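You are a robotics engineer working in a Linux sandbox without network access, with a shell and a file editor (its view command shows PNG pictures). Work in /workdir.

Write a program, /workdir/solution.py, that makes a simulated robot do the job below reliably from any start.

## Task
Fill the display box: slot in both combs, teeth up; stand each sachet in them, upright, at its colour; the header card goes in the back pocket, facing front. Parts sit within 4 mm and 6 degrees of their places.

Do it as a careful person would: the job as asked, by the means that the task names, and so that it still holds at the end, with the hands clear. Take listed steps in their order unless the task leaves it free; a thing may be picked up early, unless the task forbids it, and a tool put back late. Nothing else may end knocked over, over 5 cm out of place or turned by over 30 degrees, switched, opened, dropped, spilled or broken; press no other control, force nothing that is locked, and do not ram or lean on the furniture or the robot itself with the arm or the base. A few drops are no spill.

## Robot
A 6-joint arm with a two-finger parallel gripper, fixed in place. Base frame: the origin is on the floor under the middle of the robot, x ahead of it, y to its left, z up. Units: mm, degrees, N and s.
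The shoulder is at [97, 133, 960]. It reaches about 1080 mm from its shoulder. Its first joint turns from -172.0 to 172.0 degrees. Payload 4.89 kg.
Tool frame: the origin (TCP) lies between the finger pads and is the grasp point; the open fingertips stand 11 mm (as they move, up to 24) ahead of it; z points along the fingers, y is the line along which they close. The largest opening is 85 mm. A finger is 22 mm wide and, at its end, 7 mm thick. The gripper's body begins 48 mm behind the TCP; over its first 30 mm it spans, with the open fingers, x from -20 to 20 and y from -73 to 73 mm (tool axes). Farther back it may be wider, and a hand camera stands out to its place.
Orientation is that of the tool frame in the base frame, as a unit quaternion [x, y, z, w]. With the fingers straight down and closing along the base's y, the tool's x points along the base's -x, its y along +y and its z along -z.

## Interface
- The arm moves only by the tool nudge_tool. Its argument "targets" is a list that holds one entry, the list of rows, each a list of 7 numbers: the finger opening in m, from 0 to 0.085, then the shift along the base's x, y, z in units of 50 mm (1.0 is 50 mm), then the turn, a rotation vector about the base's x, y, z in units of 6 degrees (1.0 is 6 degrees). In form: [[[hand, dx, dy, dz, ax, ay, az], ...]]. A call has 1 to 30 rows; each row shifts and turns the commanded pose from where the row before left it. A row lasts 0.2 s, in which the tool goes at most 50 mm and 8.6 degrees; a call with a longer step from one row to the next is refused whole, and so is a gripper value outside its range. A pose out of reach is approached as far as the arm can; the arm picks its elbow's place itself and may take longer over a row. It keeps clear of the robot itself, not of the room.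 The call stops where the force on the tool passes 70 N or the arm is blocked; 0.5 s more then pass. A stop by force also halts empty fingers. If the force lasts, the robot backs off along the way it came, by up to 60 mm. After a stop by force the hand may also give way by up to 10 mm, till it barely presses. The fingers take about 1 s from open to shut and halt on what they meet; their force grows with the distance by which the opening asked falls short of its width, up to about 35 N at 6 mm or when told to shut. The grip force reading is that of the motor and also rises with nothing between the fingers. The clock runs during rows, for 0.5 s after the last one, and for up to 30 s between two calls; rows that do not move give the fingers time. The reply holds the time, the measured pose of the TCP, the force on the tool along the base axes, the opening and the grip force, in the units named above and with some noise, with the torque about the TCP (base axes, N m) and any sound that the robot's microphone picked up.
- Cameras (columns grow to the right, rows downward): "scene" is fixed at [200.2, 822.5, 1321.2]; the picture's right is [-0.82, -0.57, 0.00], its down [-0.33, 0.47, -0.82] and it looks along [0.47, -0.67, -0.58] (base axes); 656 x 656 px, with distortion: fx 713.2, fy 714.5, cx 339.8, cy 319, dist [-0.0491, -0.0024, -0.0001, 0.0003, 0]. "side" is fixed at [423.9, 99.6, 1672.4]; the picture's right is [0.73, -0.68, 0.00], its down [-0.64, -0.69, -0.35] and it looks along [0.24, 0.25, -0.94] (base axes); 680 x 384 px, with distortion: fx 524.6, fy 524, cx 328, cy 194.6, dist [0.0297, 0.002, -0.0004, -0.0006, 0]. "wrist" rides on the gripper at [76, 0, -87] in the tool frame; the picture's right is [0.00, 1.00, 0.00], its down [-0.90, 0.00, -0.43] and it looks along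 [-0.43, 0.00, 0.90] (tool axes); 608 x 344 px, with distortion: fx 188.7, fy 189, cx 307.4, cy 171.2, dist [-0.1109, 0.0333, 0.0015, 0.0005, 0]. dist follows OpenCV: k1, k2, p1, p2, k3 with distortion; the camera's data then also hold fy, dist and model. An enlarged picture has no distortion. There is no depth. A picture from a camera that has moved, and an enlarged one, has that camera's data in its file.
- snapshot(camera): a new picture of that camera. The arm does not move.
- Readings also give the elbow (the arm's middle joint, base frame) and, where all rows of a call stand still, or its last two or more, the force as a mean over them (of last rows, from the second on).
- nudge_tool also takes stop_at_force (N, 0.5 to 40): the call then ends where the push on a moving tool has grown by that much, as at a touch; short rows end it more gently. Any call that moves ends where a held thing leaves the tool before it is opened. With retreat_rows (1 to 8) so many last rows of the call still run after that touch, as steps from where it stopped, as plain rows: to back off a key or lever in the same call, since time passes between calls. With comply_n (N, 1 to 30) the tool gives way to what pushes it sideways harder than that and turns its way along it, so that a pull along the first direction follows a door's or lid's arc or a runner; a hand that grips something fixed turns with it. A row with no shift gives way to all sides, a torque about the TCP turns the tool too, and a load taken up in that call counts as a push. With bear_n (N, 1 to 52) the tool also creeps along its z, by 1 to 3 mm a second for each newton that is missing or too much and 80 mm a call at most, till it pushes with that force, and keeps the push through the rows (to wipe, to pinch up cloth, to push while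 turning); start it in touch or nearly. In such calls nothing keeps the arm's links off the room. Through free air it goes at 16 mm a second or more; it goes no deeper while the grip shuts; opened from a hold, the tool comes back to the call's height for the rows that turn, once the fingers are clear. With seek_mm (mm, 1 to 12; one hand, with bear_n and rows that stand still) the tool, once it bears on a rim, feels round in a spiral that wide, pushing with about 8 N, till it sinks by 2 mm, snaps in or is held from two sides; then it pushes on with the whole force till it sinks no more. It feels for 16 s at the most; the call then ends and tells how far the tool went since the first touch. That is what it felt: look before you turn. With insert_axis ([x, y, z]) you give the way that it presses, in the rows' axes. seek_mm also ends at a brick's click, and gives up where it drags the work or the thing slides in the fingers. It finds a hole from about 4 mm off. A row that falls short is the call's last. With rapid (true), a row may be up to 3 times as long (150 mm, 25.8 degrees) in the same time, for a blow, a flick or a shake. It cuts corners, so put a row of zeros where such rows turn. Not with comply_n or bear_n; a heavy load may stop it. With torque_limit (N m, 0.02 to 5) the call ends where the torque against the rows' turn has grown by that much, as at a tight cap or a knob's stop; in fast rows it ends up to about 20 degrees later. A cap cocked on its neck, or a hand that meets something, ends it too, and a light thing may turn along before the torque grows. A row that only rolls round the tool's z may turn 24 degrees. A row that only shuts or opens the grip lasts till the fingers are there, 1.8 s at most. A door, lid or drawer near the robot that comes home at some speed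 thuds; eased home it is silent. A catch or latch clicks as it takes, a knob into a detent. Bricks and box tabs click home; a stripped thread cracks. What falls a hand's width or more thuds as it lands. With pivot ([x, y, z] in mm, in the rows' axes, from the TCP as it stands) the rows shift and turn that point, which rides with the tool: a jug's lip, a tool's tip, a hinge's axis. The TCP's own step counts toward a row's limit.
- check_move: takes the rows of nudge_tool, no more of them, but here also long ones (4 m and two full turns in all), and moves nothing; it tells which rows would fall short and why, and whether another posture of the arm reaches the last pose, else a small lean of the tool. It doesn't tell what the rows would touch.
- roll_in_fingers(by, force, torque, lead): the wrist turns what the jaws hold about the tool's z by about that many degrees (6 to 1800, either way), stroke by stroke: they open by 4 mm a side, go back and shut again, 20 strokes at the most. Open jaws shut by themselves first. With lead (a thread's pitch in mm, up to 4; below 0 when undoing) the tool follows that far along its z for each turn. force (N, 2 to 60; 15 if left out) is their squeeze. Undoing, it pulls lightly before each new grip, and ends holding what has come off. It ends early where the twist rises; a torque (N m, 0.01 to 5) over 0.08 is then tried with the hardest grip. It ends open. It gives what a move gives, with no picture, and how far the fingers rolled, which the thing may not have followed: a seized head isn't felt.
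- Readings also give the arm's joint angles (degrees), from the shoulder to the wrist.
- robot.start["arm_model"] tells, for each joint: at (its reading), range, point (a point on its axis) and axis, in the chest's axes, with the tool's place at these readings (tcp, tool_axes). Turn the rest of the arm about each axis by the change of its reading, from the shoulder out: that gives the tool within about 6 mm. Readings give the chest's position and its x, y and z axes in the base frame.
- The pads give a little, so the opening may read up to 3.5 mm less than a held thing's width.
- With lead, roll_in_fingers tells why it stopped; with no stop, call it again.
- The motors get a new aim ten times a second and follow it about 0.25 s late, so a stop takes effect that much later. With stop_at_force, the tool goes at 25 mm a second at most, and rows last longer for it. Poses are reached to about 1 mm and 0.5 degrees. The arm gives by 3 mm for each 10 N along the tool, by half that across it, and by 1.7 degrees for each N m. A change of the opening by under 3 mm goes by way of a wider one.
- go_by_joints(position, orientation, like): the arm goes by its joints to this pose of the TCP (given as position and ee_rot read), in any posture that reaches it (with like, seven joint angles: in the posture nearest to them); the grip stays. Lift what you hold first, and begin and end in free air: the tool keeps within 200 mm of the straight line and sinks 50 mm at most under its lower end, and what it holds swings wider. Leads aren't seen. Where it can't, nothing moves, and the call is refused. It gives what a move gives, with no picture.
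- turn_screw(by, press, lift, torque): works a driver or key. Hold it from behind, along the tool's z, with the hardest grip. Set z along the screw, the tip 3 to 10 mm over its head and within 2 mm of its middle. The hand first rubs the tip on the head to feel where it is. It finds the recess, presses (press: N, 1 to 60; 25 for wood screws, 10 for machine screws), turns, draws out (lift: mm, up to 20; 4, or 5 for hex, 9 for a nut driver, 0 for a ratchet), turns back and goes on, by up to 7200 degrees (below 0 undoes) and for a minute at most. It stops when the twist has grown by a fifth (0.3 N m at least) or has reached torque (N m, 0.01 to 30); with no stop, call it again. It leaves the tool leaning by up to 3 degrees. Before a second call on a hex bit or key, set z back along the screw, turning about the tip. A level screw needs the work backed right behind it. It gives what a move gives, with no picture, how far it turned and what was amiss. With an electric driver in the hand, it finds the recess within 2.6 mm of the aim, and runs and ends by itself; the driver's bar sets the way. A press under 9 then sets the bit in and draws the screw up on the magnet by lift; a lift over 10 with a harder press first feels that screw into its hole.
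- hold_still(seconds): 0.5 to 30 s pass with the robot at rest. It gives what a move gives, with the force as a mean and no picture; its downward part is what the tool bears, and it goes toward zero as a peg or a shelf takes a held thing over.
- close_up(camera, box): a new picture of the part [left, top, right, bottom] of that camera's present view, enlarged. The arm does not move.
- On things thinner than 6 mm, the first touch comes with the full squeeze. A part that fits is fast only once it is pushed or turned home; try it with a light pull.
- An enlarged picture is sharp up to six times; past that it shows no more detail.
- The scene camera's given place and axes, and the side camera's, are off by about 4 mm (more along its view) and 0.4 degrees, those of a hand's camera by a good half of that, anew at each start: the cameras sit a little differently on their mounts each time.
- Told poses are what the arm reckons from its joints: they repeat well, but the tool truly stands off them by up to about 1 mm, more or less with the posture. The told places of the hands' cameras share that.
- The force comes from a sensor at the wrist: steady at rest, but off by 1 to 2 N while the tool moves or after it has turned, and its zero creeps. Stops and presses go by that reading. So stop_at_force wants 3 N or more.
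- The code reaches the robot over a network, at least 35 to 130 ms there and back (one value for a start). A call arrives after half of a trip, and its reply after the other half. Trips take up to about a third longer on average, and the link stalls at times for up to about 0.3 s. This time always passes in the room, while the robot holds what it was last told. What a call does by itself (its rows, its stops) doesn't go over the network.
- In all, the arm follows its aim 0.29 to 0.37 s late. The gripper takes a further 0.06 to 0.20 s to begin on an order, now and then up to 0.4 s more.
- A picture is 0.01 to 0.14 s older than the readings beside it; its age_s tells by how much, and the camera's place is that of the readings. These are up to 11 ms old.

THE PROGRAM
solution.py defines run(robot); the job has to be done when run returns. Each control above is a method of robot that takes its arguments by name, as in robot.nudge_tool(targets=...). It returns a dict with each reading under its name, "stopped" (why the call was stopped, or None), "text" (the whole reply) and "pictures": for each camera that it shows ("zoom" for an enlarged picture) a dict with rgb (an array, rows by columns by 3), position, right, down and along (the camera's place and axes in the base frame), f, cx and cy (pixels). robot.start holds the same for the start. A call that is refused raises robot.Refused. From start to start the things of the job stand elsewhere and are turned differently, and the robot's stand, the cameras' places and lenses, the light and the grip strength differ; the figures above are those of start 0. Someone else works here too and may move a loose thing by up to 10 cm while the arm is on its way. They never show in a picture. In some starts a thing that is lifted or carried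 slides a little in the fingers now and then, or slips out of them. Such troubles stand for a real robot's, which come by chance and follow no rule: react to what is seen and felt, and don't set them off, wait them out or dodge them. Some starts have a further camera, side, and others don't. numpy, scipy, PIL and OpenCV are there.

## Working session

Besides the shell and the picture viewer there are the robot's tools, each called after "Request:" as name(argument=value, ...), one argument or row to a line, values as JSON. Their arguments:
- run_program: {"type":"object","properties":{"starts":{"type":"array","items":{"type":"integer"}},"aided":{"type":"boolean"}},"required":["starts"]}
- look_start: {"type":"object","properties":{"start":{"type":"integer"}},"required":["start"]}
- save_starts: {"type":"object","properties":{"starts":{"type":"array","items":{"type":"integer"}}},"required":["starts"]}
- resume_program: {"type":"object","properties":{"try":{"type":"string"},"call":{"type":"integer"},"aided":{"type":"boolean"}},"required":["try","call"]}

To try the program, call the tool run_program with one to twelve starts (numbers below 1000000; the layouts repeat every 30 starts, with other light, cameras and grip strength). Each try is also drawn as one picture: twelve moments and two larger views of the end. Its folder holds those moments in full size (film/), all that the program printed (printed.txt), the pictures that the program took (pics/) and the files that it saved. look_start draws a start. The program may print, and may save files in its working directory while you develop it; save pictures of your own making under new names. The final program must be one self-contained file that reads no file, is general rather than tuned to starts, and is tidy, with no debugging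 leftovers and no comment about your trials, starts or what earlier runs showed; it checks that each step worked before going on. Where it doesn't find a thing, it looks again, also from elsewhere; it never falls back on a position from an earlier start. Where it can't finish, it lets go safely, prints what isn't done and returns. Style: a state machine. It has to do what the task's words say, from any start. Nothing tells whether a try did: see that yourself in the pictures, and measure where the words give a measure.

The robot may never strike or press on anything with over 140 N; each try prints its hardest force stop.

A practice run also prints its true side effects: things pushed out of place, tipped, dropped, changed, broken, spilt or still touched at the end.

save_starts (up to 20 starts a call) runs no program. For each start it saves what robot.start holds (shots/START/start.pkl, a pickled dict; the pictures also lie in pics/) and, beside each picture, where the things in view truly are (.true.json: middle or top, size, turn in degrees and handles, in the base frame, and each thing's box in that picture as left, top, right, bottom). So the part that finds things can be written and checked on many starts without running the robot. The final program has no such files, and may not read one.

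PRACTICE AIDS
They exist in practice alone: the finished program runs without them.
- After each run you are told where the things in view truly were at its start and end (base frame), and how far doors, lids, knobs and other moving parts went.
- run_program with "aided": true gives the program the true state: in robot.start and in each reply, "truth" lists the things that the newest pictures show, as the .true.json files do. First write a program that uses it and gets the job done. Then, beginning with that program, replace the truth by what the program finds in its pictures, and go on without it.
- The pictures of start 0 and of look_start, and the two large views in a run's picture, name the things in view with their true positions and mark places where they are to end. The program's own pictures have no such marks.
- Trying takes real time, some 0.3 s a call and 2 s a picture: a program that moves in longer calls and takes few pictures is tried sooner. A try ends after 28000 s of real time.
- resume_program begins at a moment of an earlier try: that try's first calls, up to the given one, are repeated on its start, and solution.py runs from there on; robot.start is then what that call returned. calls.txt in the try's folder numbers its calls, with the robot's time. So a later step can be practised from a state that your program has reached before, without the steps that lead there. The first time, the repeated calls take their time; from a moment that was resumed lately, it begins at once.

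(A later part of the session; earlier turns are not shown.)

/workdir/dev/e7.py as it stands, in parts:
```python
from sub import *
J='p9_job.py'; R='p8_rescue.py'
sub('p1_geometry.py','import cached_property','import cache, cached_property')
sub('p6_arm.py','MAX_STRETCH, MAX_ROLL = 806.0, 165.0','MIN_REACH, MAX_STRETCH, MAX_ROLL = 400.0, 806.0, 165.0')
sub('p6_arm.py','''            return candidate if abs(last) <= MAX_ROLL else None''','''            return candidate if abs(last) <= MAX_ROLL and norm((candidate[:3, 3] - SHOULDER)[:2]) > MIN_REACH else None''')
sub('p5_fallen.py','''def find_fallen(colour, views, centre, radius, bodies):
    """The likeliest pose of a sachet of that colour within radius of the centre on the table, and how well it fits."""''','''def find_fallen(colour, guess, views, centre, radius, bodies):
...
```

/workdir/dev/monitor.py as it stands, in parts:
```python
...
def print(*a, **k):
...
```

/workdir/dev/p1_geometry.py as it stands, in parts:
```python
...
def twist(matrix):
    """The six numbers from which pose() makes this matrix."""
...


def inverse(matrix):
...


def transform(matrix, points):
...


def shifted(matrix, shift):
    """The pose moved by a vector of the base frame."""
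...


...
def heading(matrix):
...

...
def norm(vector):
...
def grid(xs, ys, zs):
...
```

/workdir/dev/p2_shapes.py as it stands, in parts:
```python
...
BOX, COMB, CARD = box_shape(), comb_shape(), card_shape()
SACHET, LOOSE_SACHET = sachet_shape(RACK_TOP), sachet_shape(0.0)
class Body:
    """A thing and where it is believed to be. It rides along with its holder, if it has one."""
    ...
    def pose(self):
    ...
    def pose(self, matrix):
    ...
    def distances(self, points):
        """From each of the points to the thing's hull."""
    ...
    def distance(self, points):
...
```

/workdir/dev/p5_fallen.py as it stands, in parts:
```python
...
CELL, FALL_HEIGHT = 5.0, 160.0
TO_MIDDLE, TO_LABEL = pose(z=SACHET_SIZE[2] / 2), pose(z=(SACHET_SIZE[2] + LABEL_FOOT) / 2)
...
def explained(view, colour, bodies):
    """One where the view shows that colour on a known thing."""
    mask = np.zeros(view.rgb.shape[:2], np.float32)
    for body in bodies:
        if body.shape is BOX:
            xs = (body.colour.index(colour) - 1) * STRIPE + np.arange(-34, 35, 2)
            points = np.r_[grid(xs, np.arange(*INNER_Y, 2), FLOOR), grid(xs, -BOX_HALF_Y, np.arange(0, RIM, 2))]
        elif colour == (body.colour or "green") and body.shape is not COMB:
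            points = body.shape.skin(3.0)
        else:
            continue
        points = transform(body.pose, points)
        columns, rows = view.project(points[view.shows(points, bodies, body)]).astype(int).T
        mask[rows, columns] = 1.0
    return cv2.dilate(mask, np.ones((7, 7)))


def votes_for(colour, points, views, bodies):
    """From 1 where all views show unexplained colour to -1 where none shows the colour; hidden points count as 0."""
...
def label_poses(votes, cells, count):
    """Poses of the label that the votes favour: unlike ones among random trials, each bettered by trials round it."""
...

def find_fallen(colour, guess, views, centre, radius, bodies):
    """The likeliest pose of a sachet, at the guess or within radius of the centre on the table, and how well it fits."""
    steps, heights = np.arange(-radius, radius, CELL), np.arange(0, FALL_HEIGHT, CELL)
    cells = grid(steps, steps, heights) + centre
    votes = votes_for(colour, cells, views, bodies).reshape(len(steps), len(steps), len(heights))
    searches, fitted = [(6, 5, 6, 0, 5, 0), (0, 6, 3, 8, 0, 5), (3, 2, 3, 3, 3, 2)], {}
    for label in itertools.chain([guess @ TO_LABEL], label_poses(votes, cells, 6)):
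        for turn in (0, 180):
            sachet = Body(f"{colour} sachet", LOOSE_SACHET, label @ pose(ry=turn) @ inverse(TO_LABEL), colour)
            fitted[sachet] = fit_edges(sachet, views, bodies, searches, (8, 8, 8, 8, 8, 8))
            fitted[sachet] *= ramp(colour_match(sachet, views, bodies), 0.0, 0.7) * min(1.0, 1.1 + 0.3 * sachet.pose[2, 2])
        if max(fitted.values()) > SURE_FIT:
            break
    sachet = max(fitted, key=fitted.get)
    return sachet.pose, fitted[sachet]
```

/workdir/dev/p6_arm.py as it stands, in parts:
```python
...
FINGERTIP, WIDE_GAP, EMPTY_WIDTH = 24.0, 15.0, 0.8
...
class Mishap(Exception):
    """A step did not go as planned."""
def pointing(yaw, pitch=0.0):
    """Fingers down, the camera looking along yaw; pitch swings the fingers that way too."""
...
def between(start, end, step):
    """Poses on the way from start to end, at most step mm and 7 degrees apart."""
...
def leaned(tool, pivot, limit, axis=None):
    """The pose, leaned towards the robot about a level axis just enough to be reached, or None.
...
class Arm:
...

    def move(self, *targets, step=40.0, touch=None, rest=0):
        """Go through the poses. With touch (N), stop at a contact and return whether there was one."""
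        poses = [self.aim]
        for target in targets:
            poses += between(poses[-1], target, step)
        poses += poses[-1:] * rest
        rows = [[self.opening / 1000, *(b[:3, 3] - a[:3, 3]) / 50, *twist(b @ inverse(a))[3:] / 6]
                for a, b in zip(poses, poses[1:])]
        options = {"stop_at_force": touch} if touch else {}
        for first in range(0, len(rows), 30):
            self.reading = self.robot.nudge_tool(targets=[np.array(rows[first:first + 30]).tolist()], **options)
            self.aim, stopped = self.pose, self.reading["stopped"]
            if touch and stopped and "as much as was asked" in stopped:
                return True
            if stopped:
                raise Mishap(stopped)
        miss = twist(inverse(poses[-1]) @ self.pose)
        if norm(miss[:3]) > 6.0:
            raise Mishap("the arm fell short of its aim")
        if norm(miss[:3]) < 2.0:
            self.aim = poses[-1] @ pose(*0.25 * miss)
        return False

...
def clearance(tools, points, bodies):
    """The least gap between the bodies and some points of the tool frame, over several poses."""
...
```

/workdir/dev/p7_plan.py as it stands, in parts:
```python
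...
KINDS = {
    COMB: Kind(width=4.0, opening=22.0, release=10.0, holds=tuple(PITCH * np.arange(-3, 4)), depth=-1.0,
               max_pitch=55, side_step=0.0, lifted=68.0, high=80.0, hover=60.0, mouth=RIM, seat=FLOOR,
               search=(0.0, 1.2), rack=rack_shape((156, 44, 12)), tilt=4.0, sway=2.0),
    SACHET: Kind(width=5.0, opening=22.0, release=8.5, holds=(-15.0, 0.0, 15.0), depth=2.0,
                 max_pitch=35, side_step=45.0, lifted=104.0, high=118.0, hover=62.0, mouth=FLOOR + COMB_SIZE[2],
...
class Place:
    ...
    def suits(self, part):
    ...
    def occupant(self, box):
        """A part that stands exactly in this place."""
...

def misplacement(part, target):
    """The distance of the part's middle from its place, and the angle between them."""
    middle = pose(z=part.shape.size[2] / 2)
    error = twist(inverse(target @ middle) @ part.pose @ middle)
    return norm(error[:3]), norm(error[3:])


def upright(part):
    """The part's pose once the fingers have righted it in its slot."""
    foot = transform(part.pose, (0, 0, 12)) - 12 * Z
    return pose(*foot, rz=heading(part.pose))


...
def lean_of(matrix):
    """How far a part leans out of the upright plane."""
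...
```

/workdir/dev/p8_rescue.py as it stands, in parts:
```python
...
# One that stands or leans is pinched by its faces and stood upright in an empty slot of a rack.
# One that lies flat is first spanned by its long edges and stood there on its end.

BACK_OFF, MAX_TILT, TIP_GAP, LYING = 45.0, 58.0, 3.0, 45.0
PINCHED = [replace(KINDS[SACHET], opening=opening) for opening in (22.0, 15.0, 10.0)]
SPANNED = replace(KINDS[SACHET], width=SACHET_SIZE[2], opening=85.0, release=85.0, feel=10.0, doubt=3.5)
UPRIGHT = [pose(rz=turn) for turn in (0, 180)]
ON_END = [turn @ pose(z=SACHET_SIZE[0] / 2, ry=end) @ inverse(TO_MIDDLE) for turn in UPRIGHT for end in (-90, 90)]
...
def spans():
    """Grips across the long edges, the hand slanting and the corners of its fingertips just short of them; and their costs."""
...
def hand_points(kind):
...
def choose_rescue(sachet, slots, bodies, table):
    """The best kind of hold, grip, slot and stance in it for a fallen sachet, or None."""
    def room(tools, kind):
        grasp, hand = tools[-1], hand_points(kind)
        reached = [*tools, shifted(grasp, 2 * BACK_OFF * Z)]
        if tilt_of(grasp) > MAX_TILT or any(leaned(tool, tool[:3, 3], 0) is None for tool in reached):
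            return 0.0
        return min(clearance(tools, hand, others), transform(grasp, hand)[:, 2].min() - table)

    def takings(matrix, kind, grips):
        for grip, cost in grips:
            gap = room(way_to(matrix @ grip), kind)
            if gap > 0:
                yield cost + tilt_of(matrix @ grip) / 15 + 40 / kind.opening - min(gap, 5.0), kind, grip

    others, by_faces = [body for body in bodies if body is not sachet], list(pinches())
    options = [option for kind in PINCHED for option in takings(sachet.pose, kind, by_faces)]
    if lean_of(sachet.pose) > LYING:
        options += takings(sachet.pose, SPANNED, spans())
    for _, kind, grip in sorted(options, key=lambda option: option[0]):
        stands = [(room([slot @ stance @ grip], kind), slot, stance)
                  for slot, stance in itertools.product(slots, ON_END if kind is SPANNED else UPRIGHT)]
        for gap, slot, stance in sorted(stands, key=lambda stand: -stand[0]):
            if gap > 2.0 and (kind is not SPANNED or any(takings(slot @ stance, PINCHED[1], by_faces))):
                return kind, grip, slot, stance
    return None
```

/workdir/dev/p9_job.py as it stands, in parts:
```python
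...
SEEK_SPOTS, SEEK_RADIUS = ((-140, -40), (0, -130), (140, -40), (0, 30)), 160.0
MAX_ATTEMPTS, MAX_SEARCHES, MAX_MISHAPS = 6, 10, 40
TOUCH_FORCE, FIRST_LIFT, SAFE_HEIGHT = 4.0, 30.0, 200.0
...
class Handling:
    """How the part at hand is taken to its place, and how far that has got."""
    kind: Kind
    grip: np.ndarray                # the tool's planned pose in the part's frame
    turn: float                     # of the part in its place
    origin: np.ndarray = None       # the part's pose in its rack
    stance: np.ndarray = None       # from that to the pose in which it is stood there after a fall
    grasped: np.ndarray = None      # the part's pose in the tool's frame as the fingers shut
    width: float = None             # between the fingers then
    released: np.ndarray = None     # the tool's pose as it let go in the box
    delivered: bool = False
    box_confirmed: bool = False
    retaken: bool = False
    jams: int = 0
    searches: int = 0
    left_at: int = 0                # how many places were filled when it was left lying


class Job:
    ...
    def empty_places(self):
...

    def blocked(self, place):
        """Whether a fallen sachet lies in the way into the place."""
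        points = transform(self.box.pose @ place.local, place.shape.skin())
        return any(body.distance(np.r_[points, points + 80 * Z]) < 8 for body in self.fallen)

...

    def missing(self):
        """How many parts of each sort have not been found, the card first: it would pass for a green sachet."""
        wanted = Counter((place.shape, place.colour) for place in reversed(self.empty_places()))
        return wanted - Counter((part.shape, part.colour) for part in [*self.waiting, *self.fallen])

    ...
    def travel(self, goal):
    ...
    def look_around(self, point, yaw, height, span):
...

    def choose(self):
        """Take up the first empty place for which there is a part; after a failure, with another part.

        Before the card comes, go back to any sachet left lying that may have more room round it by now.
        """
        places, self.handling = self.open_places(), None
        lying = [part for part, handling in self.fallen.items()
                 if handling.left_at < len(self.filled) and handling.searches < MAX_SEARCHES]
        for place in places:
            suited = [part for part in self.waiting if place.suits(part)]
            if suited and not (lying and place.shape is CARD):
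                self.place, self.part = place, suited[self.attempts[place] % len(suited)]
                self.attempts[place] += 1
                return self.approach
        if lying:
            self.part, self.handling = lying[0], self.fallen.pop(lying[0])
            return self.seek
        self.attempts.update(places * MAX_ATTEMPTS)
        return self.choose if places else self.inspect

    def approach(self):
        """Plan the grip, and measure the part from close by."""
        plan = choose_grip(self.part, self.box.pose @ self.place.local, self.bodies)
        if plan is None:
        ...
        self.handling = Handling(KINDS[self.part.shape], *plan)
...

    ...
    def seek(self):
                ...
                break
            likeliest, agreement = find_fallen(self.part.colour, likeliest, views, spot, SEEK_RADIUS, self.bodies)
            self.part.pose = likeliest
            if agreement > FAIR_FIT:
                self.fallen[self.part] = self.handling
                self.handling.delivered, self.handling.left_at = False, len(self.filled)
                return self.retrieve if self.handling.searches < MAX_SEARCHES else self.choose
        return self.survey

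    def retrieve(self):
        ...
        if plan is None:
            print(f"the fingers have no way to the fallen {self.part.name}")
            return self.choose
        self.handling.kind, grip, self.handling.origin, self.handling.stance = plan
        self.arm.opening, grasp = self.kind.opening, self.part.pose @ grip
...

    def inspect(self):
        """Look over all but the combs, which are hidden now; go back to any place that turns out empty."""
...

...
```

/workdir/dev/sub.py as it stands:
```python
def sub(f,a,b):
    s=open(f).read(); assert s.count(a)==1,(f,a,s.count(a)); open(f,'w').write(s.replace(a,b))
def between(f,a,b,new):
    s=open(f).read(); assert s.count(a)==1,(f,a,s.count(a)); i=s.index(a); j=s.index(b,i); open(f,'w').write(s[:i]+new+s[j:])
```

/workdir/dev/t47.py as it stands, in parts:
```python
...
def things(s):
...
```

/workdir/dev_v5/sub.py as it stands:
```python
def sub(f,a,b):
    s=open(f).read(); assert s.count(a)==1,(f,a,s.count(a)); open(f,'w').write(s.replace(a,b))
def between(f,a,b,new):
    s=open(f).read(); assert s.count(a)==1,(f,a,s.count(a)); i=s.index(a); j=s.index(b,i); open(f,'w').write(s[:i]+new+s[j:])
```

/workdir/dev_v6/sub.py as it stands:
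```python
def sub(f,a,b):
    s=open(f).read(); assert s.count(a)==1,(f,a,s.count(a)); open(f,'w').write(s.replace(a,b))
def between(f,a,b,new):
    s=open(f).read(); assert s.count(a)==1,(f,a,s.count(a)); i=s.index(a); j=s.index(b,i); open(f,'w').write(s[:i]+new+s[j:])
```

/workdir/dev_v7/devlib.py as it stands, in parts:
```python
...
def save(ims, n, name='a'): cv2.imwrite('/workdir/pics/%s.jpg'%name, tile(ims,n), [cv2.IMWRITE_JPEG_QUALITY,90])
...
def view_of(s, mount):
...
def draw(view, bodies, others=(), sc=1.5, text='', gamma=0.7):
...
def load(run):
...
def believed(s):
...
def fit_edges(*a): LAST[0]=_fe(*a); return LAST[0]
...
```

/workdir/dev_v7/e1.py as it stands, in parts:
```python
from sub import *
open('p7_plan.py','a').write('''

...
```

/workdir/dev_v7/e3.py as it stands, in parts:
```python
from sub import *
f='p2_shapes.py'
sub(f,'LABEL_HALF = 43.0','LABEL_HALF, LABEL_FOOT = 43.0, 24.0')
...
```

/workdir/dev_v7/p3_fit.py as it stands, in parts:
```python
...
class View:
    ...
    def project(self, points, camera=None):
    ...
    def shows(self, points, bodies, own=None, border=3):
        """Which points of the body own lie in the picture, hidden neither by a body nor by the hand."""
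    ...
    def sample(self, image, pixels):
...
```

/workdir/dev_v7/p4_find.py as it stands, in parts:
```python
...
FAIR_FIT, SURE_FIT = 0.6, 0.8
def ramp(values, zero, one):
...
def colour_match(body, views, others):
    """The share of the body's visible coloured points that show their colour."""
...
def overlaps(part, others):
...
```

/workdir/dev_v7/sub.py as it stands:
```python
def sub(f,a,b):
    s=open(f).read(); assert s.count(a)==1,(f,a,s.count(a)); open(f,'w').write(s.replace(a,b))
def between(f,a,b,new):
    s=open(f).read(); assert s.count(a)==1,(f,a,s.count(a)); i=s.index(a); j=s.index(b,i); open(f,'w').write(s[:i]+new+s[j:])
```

View /workdir/pics/a.jpg

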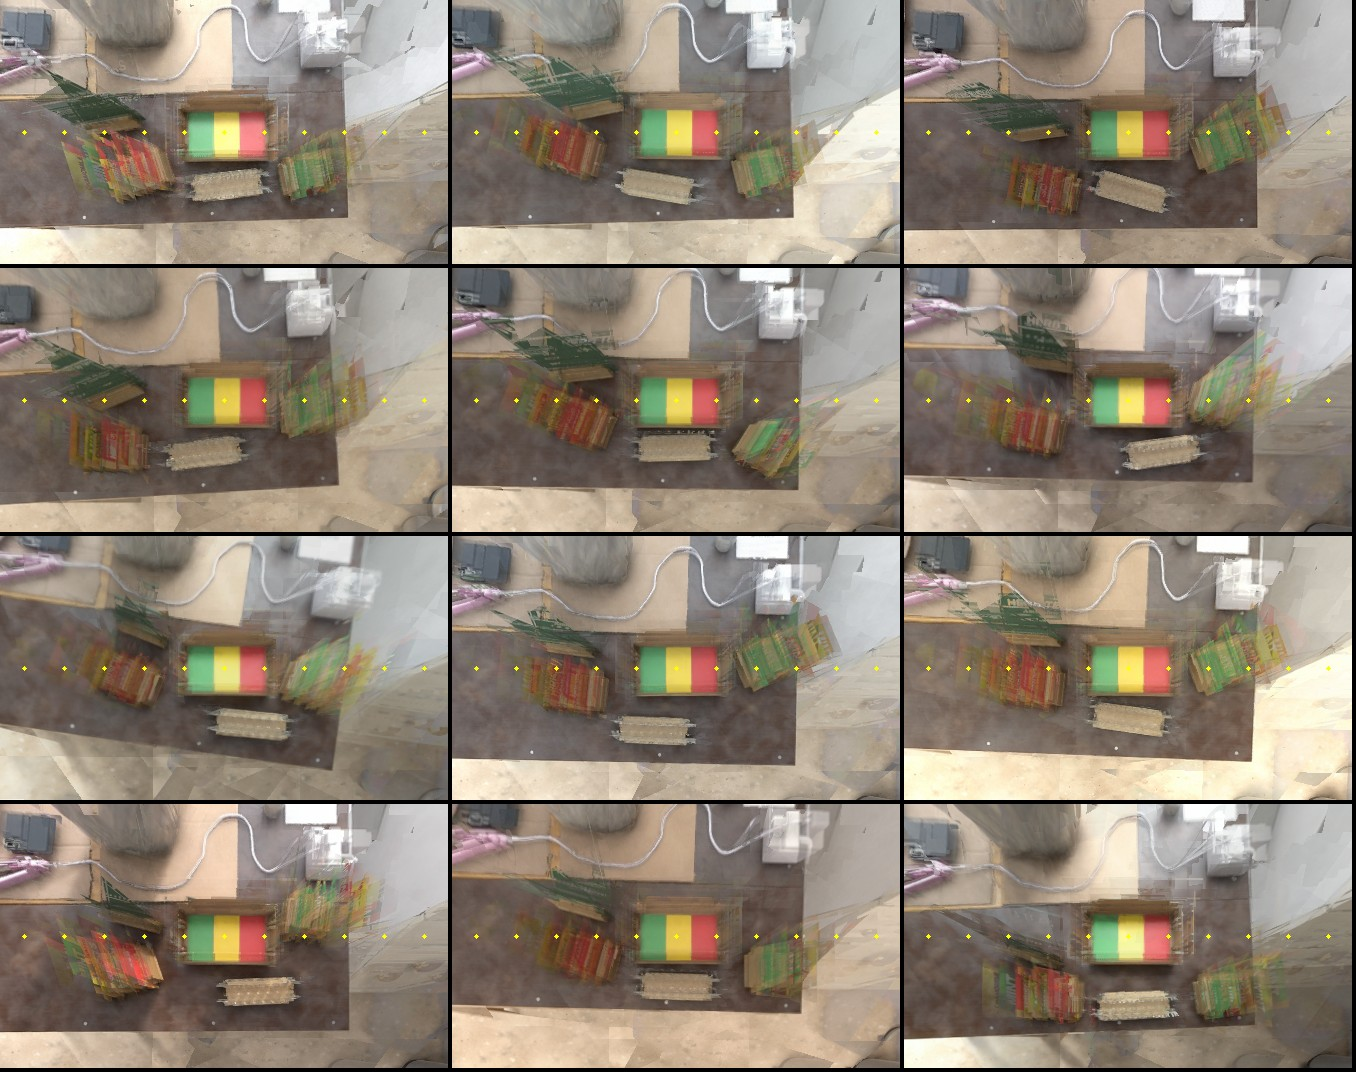

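```bash
cd /workdir/dev; python3 - <<'E'
from sub import *
sub('p5_fallen.py','''        elif colour == (body.colour or "green") and body.shape is not COMB:''','''        elif colour == ("green" if body.shape is CARD else body.colour):''')
between('p5_fallen.py','def find_fallen(','@@@' if 0 else '    sachet = max(fitted','''def find_fallen(colour, guess, views, centre, radius, bodies):
    """The likeliest pose of a sachet, at the guess or within radius of the centre on the table, and how well it fits."""
    steps, heights = np.arange(-radius, radius, CELL), np.arange(0, FALL_HEIGHT, CELL)
    cells = grid(steps, steps, heights) + centre
    votes = votes_for(colour, cells, views, bodies).reshape(len(steps), len(steps), len(heights))
    searches, fitted = [(6, 5, 6, 0, 5, 0), (0, 6, 3, 8, 0, 5), (3, 2, 3, 3, 3, 2)], {}
    for label in itertools.chain([guess @ TO_LABEL], label_poses(votes, cells, 6)):
        for turn in (0, 180):
            sachet = Body(f"{colour} sachet", LOOSE_SACHET, label @ pose(ry=turn) @ inverse(TO_LABEL), colour)
            agreement = fit_edges(sachet, views, bodies, searches, (8, 8, 8, 8, 8, 8))
            agreement *= ramp(colour_match(sachet, views, bodies), 0.0, 0.7) * min(1.0, 1.1 + 0.3 * sachet.pose[2, 2])
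            known = any(max(misplacement(sachet, body.pose)) < 8 for body in bodies)
            fitted[sachet] = 0.0 if known else agreement + 0.1 * (max(misplacement(sachet, guess)) < 8)
        if max(fitted.values()) > SURE_FIT + 0.05:
            break
''')
# misplacement moves next to Body
between('p7_plan.py','def misplacement(','def upright(','')
s=open('p2_shapes.py').read().rstrip('\n')+'''


def misplacement(part, target):
    """The distance of the part's middle from where the target pose has it, and the angle between them."""
    middle = pose(z=part.shape.size[2] / 2)
    error = twist(inverse(target @ middle) @ part.pose @ middle)
    return norm(error[:3]), norm(error[3:])
'''
open('p2_shapes.py','w').write(s)
sub('p8_rescue.py','''# One that lies flat is first spanned by its long edges and stood there on its end.
''','''# One that lies flat is first spanned by its long edges and stood there on its end.
# One that leaves the fingers no room is dragged to where the table is bare.
''')
sub('p8_rescue.py','BACK_OFF, MAX_TILT, TIP_GAP, LYING = 45.0, 58.0, 3.0, 45.0','BACK_OFF, MAX_TILT, TIP_GAP, LYING, MAX_SLOPE = 45.0, 58.0, 3.0, 45.0, 0.12\nDRAG_LENGTHS, DRAG_RADIUS, DRAG_ROOM = (35.0, 55.0, 75.0, 95.0), 200.0, 50.0')
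sub('p8_rescue.py','''        options += takings(sachet.pose, SPANNED, spans())''','''        level = [(grip, cost) for grip, cost in spans() if abs((sachet.pose @ grip)[2, 1]) < MAX_SLOPE]
        options += takings(sachet.pose, SPANNED, level)''')
s=open('p8_rescue.py').read().rstrip('\n')+'''


def bare_table(cells, view, sachet, others):
    """Which cells are hidden by the sachet alone, or show the colour that the table has close round the things."""
    shades = np.log(view.sample(view.rgb, view.project(cells)[None])[0] + 20)
    gaps = np.min([body.distances(cells) for body in others], axis=0)
    free, covered = view.shows(cells, others) & (gaps > 5), ~view.shows(cells, [sachet])
    usual = np.median(shades[(free & ~covered & (gaps < 40)) | (gaps == gaps.max())], axis=0)
    return free & (covered | (np.abs(shades - usual).max(axis=1) < 0.5))


def choose_drag(sachet, view, bodies, table):
    """The pose in which the shut fingers press on a lying sachet, and the shift that gives it most room; or None."""
    others, middle = [body for body in bodies if body is not sachet], (sachet.pose @ TO_MIDDLE)[:3, 3]
    steps, skin = np.arange(-DRAG_RADIUS, DRAG_RADIUS, CELL), transform(sachet.pose, SACHET.skin(8.0))
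    cells = grid(steps, steps, table) + middle * (1, 1, 0)
    bare = bare_table(cells, view, sachet, others)
    flat = Body(sachet.name, SACHET, pose(*middle[:2], table, rz=heading(sachet.pose)) @ pose(rx=90) @ inverse(TO_MIDDLE))
    options = []
    for length, angle in itertools.product(DRAG_LENGTHS, range(0, 360, 15)):
        shift = length * pose(rz=angle)[:3, 0]
        touching = [sum(np.sum(body.distances(skin + share * shift) == 0) for body in others)
                    for share in np.linspace(0, 1, 8)]
        nearness = ramp(flat.distances(cells - shift), DRAG_ROOM, 0.0)
        if max(touching) <= touching[0] + 3 and bare[nearness == 1].mean() > 0.75:
            options.append((length / 700 - np.average(bare, weights=nearness), shift))
    presses = [leaned(pose(*middle) @ pointing(heading(sachet.pose) + turn) @ pose(z=-FINGERTIP), middle, 20)
               for turn in (90, 270, 0, 180)]
    for (_, shift), press in itertools.product(sorted(options, key=lambda option: option[0]), presses):
        tools = [] if press is None else [shifted(press, share * shift) for share in np.linspace(0, 1, 8)]
        if tools and leaned(tools[-1], middle, 0) is not None and clearance(tools, hand_points(SHUT), others) > 2.0:
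            return press, shift
    return None
'''
open('p8_rescue.py','w').write(s)
sub('p8_rescue.py','''UPRIGHT = [pose''','''SHUT = replace(KINDS[SACHET], opening=0.0)
UPRIGHT = [pose''')

sub('p6_arm.py','''    def move(self, *targets, step=40.0, touch=None, rest=0):
        """Go through the poses. With touch (N), stop at a contact and return whether there was one."""''','''    def move(self, *targets, step=40.0, touch=None, bear=None, rest=0):
        """Go through the poses. With touch (N), stop at a contact and return whether there was one.

        With bear (N), keep pressing along the fingers on the way.
        """''')
sub('p6_arm.py','''        options = {"stop_at_force": touch} if touch else {}''','''        options = {"stop_at_force": touch} if touch else {"bear_n": bear} if bear else {}''')
sub('p6_arm.py','''        if norm(miss[:3]) > 6.0:''','''        if norm(miss[:3]) > 6.0 and not bear:''')

J='p9_job.py'
sub(J,'''    left_at: int = 0                # how many places were filled when it was left lying
''','')
between(J,'    def blocked(self, place):','    def missing(self):','''    def blocked(self, part, heights):
        """Whether a fallen sachet lies over the part, between two heights from its upper edge."""
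        length, _, top = part.shape.size
        points = transform(part.pose, grid(np.linspace(-0.5, 0.5, 15) * length, 0, top + np.arange(*heights, 5.0)))
        return any(body.distance(points) < 8 for body in self.fallen)

    def open_places(self):
        """The empty places of the earliest step that can still be worked on."""
        empty = self.empty_places()
        if any(place.shape is COMB for place in empty):
            empty = [place for place in empty if place.shape is not SACHET]
        empty = [place for place in empty if self.attempts[place] < MAX_ATTEMPTS
                 and not self.blocked(place.occupant(self.box), (-place.shape.size[2], 80))]
        return [place for place in empty if place.shape is empty[0].shape]

    def next_place(self):
        """The first open place for which a part stands ready, and those parts; or None."""
        for place in self.open_places():
            suited = [part for part in self.waiting if place.suits(part) and not self.blocked(part, (-25, 30))]
            if suited:
                return place, suited
        return None

    def sachets_go_first(self):
        """Whether there is still a sachet to be placed while one lies about, which may give that one room."""
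        work = self.next_place()
        return work is not None and work[0].shape is SACHET

''')
between(J,'    def choose(self):','    def approach(self):','''    def choose(self):
        """Take up the first empty place for which there is a part; after a failure, with another part.

        Before the card comes, go back to any sachet that was left lying.
        """
        work, places, self.handling = self.next_place(), self.open_places(), None
        lying = [part for part, handling in self.fallen.items() if handling.searches < MAX_SEARCHES]
        if lying and not self.sachets_go_first():
            self.part, self.handling = lying[0], self.fallen.pop(lying[0])
            return self.seek
        if work is None:
            self.attempts.update(places * MAX_ATTEMPTS)
            return self.choose if places else self.inspect
        self.place, suited = work
        self.part = suited[self.attempts[self.place] % len(suited)]
        self.attempts[self.place] += 1
        return self.approach

''')
sub(J,'''            likeliest, agreement = find_fallen(self.part.colour, likeliest, views, spot, SEEK_RADIUS, self.bodies)''','''            likeliest, agreement = find_fallen(self.part.colour, likeliest, views, spot, SEEK_RADIUS,
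                                               self.bodies + self.racks())''')
sub(J,'''                self.fallen[self.part] = self.handling
                self.handling.delivered, self.handling.left_at = False, len(self.filled)
''','''                self.fallen[self.part], self.handling.delivered = self.handling, False
''')
sub(J,'''            print(f"the fingers have no way to the fallen {self.part.name}")
            return self.choose
''','''            print(f"the fingers have no room at the fallen {self.part.name}")
            return self.choose if self.sachets_go_first() else self.drag
''')
sub(J,'''    def inspect(self):''','''    def drag(self):
        """Press lightly on a lying sachet and slide it to where the table is bare all round."""
        below = np.r_[(self.part.pose @ TO_MIDDLE)[:2, 3], self.box.pose[2, 3]]
        view = self.look_around(below, heading(self.front) + 90, 240, DRAG_RADIUS)
        plan = choose_drag(self.part, view, self.bodies + self.racks(), below[2])
        if plan is None or lean_of(self.part.pose) < LYING or self.box.distance([below]) == 0:
            self.handling.searches = MAX_SEARCHES
            return self.choose
        (press, shift), self.arm.opening = plan, SHUT.opening
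        self.travel(shifted(press, BACK_OFF * Z))
        if not (self.arm.move(shifted(press, 12 * Z), step=8, touch=TOUCH_FORCE)
                or self.arm.move(shifted(press, -15 * Z), step=1.5, touch=TOUCH_FORCE)):
            raise Mishap(f"the fingers did not meet the fallen {self.part.name}")
        self.arm.move(shifted(self.arm.aim, shift), step=2, bear=TOUCH_FORCE)
        del self.fallen[self.part]
        self.part.pose = shifted(self.part.pose, shift)
        return self.seek

    def inspect(self):''')
E
cat > t53.py <<'E'
from devlib import *
ims=[]
for a in sys.argv[1:]:
    run,i=a.split(':'); S=load(run); i=int(i); s=S[i]
    first=[b for b in believed([x for x in S if x['tag'].startswith('approach')][0]) if b.shape is not BOX]
    racks=[Body('rack',KINDS[b.shape].rack,upright(b)) for b in first]; now=believed(s)
    b=Body('s',SACHET,s['seek'][2],s['seek'][0]); v=view_of(S[i],s['mount']); t=time.time()
    if 'e' in os.environ.get('M',''): now=[x for x in now if x.shape is not SACHET or x.h or x.distance(transform(b.pose,SACHET.skin()))<8 and lean_of(b.pose)<62]
    r=choose_drag(b,v,now+racks,720.); t=time.time()-t
    m=(b.pose@TO_MIDDLE)[:3,3]; st=np.arange(-200,200,5.); cells=grid(st,st,720)+m*(1,1,0)
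    bare=bare_table(cells,v,b,now+racks); im=draw(v,[],[],sc=1.0,text=a+' %.1fs'%t,gamma=0.8)
    for p in v.project(cells[bare][::3]): cv2.circle(im,tuple(p.astype(int)),1,(0,255,0),-1)
    if r:
        c=transform(shifted(b.pose,r[1]),[(-57,0,0),(57,0,0),(57,0,80),(-57,0,80)]); c[:,2]=722
        cv2.polylines(im,[v.project(c).astype(np.int32)],True,(255,0,255),2); cv2.arrowedLine(im,tuple(v.project(m).astype(int)),tuple(v.project(m+r[1]).astype(int)),(255,255,0),2)
    ims.append(im)
save(ims,2)
E
cd /workdir; python3 dev/rep2.py 030 31 34 56 | grep -B2 "rescue None" | grep found | cut -c1-120; cd dev; M=e python3 t53.py 030_start48:82 030_start48:147 030_start40:88 030_start40:116 030_start31:69 030_start31:107
```

```text
   578 s69 seek :: found 0.85 [513.2 509.8 723.8] yaw 41 tilt 90 lean 89 z [720. 728.] err [ 0.7 -0.4  0.8] yaw -0.7 til
   794 s92 seek :: found 0.94 [667.9 338.2 738.4] yaw 44 tilt 68 lean 68 z [720. 757.] err [-0.6 -0.5  1.4] yaw 0.5 tilt
   923 s107 seek :: found 0.87 [513.3 509.8 723.6] yaw 41 tilt 89 lean 89 z [719. 728.] err [ 0.6 -0.3  0.6] yaw -0.6 ti
   962 s114 seek :: found 0.93 [667.9 338.2 738.7] yaw 44 tilt 68 lean 68 z [720. 757.] err [-0.6 -0.5  1.7] yaw 0.6 til
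   1053 s126 seek :: found 0.82 [513.4 509.9 723.7] yaw 41 tilt 89 lean 89 z [720. 728.] err [ 0.6 -0.3  0.7] yaw -0.6 t
   1092 s133 seek :: found 0.94 [668.1 338.2 738.7] yaw 43 tilt 68 lean 68 z [720. 757.] err [-0.5 -0.7  1.7] yaw 0.5 ti
   1087 s126 seek :: found 0.95 [490.5 493.1 736.3] yaw 56 tilt 111 lean 69 z [719. 754.] err [ 0.2 -0.5  1.3] yaw -0.3 
   1242 s146 seek :: found 0.96 [488.4 493.1 723.3] yaw 55 tilt 90 lean 89 z [720. 727.] err [ 0.2 -0.6  0.3] yaw 0.3 ti
   703 s81 seek :: found 0.92 [563.7 460.4 770.6] yaw 31 tilt 55 lean 55 z [745. 796.] err [ 0.6 -2.3  0.6] yaw -0.3 til
```

View /workdir/pics/a.jpg

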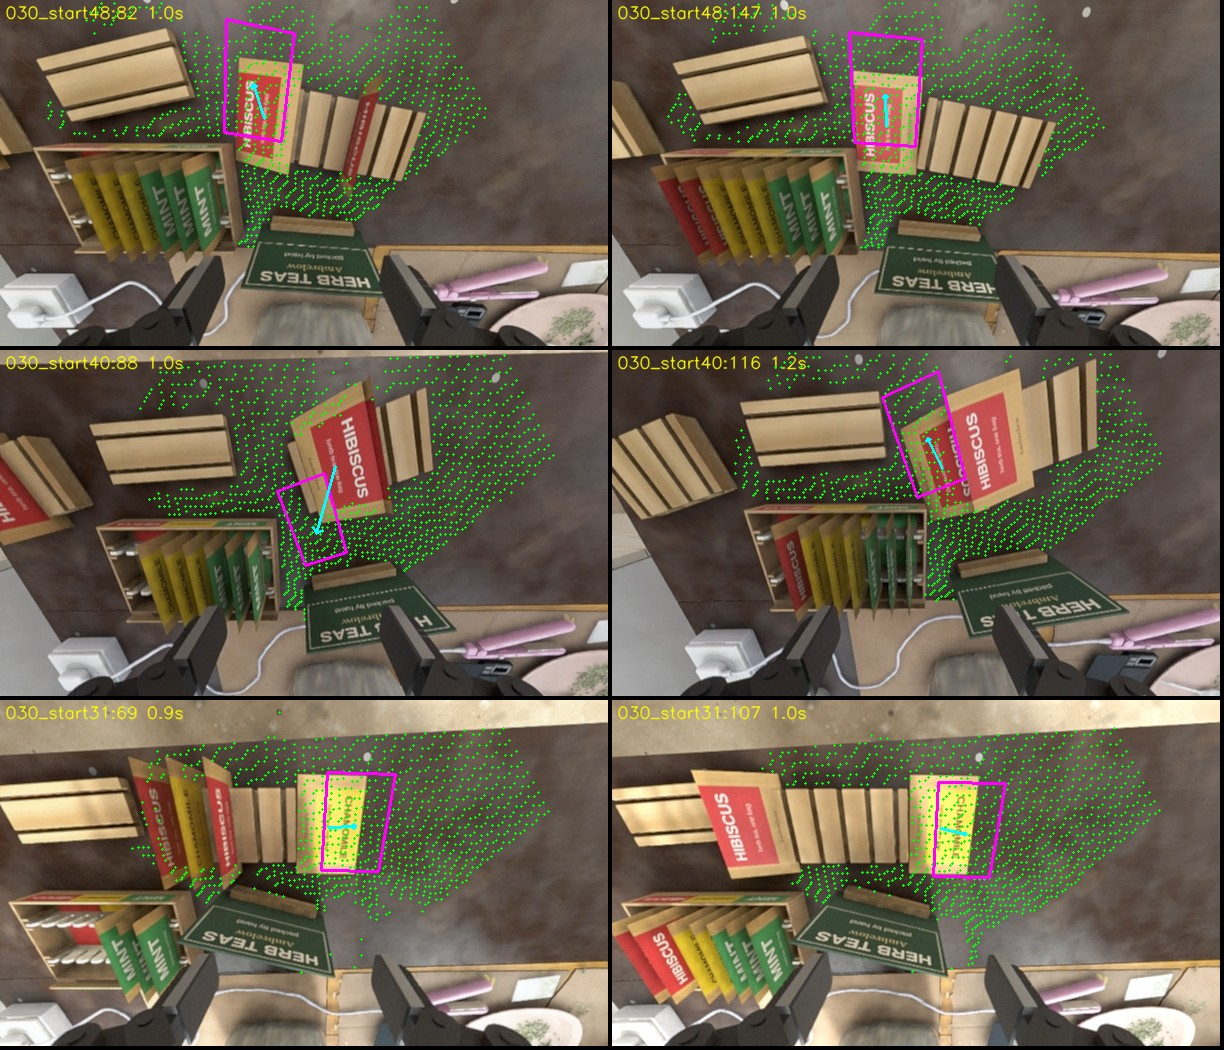

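```bash
cd /workdir/dev; python3 - <<'E'
from sub import *
sub('p8_rescue.py','length / 700','length / 2500')
sub('p8_rescue.py','(35.0, 55.0, 75.0, 95.0), 200.0, 50.0','(40.0, 60.0, 80.0, 100.0, 120.0), 220.0, 45.0')
sub('t53.py','''    if r:
''','''    if r:
        f=Body('f',SACHET,pose(*(m+r[1])[:2],722.5,rz=heading(b.pose))@pose(rx=90)@inverse(TO_MIDDLE))
        slots=[q.pose for q in racks if q.shape is KINDS[SACHET].rack and not overlaps(Body('s',SACHET,q.pose),now)]
        print(a,r[1].round(),'then grip:',choose_rescue(f,slots,now+racks,720.) is not None)
''')
E
M=e python3 t53.py 030_start48:82 030_start48:147 030_start40:88 030_start31:92 030_start34:126 030_start56:81 030_start31:69 030_start34:146
```

```text
030_start48:82 [-20. -35.   0.] then grip: True
030_start48:147 [-28. -28.   0.] then grip: True
030_start40:88 [69. 40.  0.] then grip: False
030_start34:126 [-30.  52.   0.] then grip: True
030_start56:81 [ 26. -97.   0.] then grip: True
030_start31:69 [-28.  28.   0.] then grip: True
030_start34:146 [-16.  58.   0.] then grip: True
```

View /workdir/pics/a.jpg

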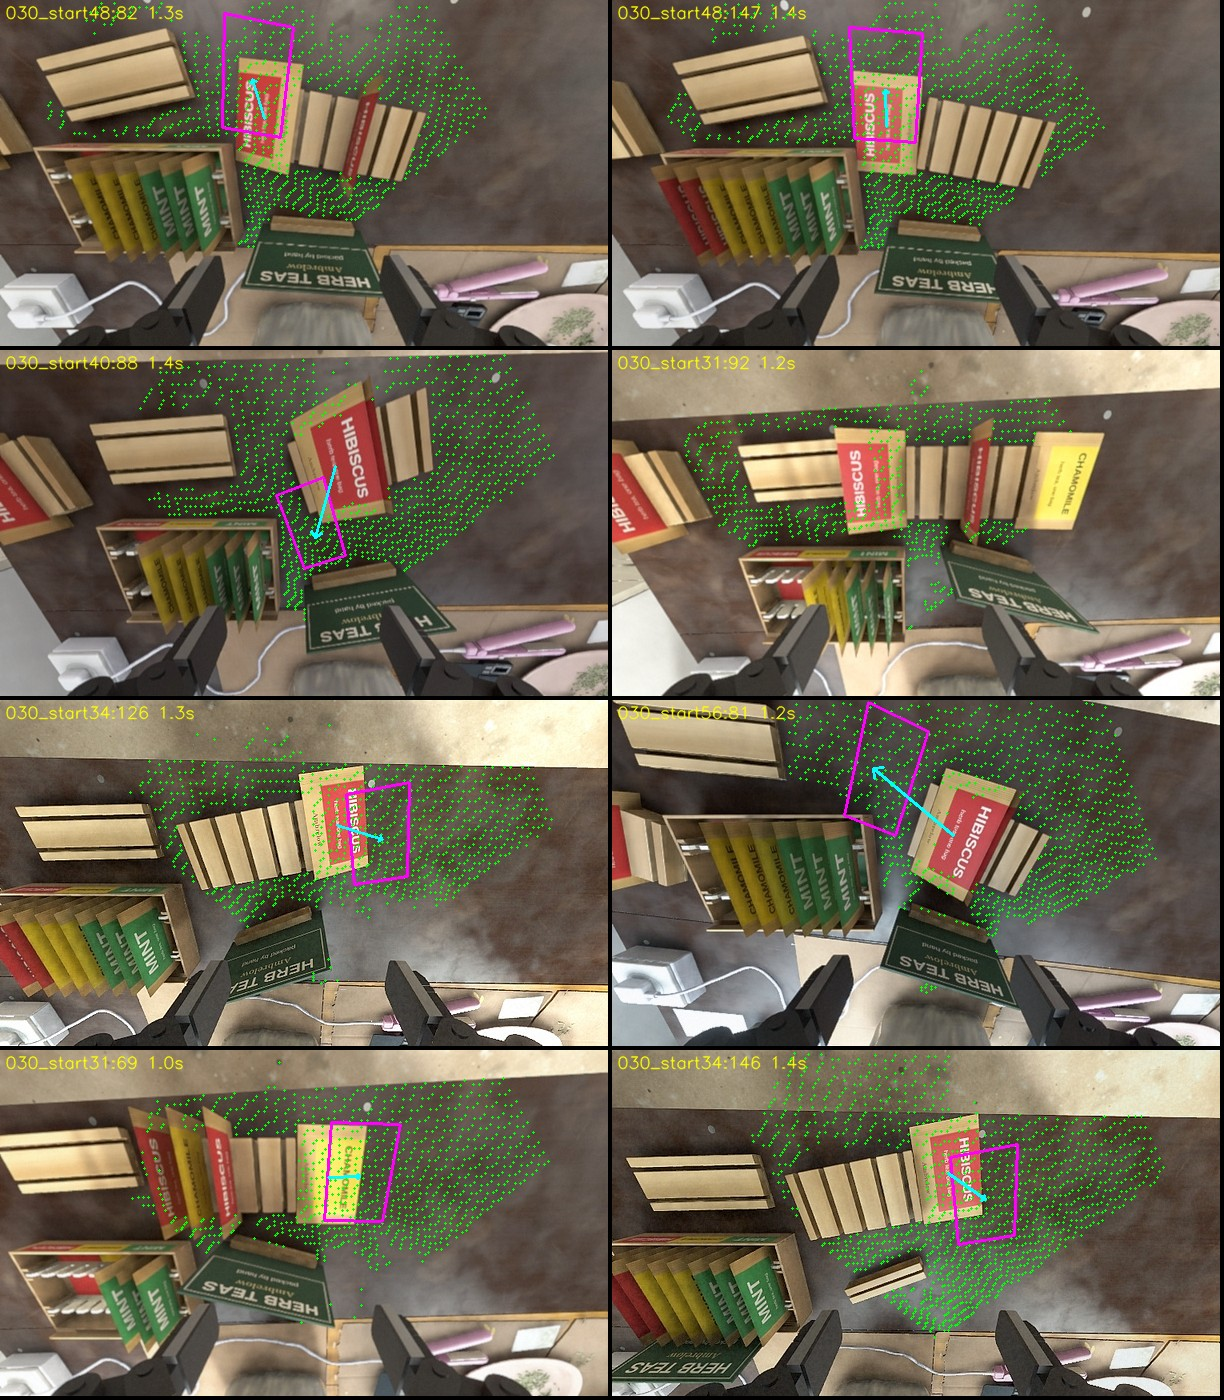

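```bash
cd /workdir/dev; python3 - <<'E'
from sub import *
between('p8_rescue.py','def bare_table(','def choose_drag(','''def bare_table(cells, view, sachet, others):
    """Which cells of a square lie under the sachet, or on evenly coloured patches that reach up to the other things."""
    square = (round(len(cells) ** 0.5),) * 2
    shades = np.log(view.sample(view.rgb, view.project(cells).reshape(*square, 2)) + 20)
    even = cv2.morphologyEx(shades, cv2.MORPH_GRADIENT, np.ones((3, 3))).max(axis=2).ravel() < 0.2
    gaps = np.min([body.distances(cells) for body in others], axis=0)
    free, covered = view.shows(cells, others) & (gaps > 5), ~view.shows(cells, [sachet]) & view.shows(cells, [])
    patches = cv2.connectedComponents(np.uint8(even & free).reshape(square), connectivity=4)[1].ravel()
    return free & (covered | (sachet.distances(cells) < 8) | (even & np.isin(patches, patches[gaps < 20])))


''')
sub('t53.py','np.arange(-200,200,5.)','np.arange(-220,220,5.)')
E
M=e python3 t53.py 030_start48:82 030_start40:88 030_start34:126 030_start56:81 030_start31:69 030_start34:146
```

```text
030_start48:82 [-20. -35.   0.] then grip: True
030_start34:126 [ 31. 116.   0.] then grip: True
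030_start31:69 [-30.  52.   0.] then grip: True
030_start34:146 [ 31. 116.   0.] then grip: True
```

View /workdir/pics/a.jpg

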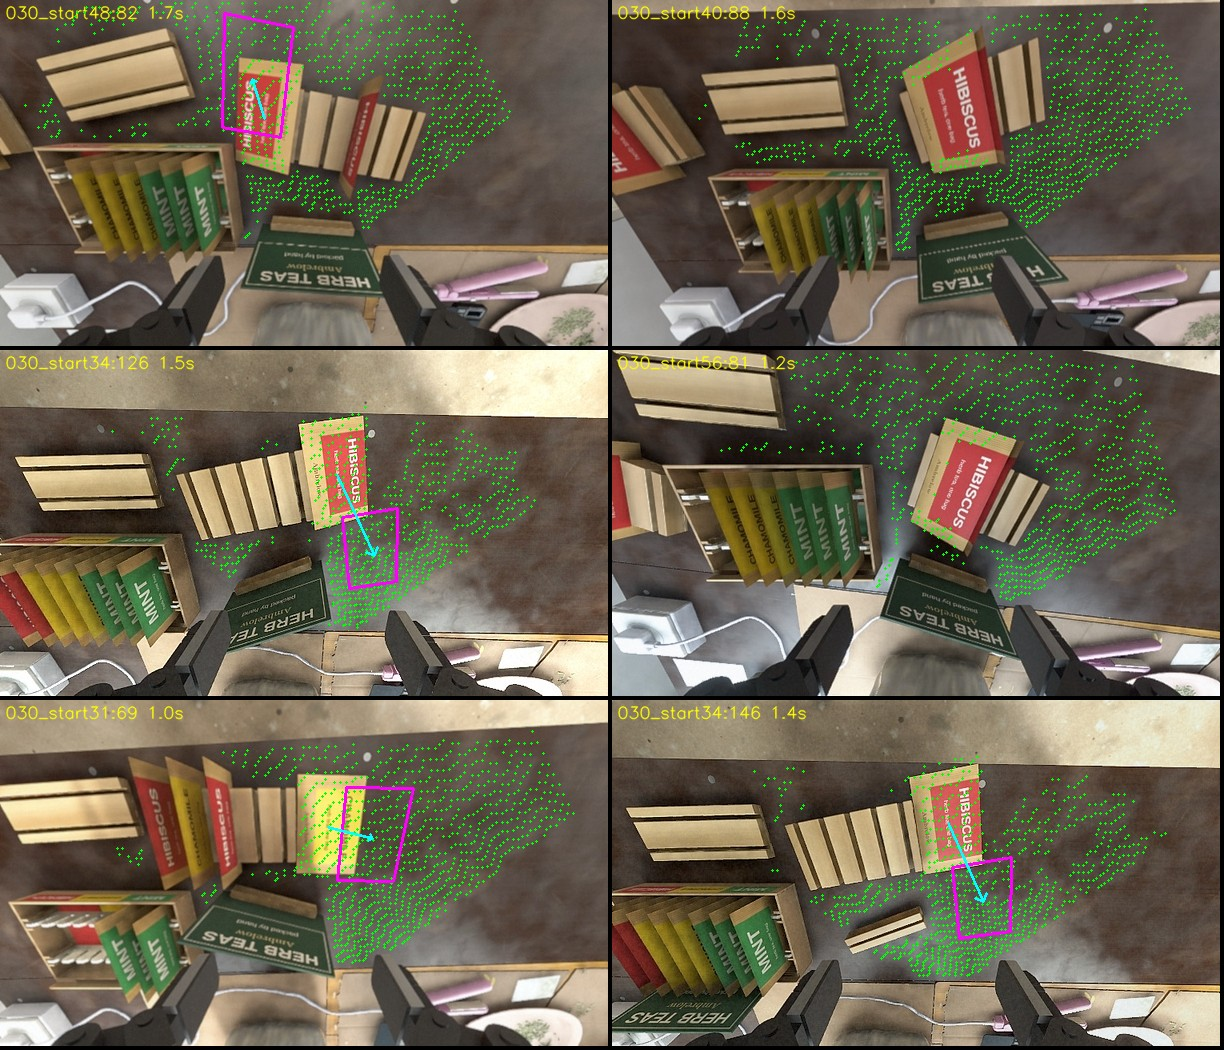

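```bash
cd /workdir/dev; python3 - <<'E'
from sub import *
between('p8_rescue.py','def bare_table(','def choose_drag(','''def bare_table(cells, view, sachet, others):
    """Which cells of a square are hidden by the sachet, or lie on evenly coloured patches that reach up to the others."""
    square, block = (round(len(cells) ** 0.5),) * 2, np.ones((3, 3))
    shades = np.log(view.sample(cv2.GaussianBlur(view.rgb, (0, 0), 1.2), view.project(cells).reshape(*square, 2)) + 20)
    even = cv2.morphologyEx(shades, cv2.MORPH_GRADIENT, block).max(axis=2).ravel() < 0.2
    gaps = np.min([body.distances(cells) for body in others], axis=0)
    free, covered = view.shows(cells, others) & (gaps > 5), view.shows(cells, []) & ~view.shows(cells, [sachet])
    patches = cv2.connectedComponents(np.uint8(even & free).reshape(square), connectivity=4)[1].ravel()
    bare = covered | (np.isin(patches, patches[gaps < 20]) & (patches > 0))
    return (gaps > 0) & (cv2.dilate(np.uint8(bare).reshape(square), block).ravel() > 0)


''')
E
M=e python3 t53.py 030_start48:82 030_start40:88 030_start34:126 030_start56:81 030_start31:69 030_start34:146
```

```text
030_start48:82 [-20. -35.   0.] then grip: True
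030_start40:88 [35. 20.  0.] then grip: False
030_start34:126 [-16.  58.   0.] then grip: True
030_start56:81 [-20. -35.   0.] then grip: True
030_start31:69 [-30.  52.   0.] then grip: True
030_start34:146 [ 0. 60.  0.] then grip: True
```

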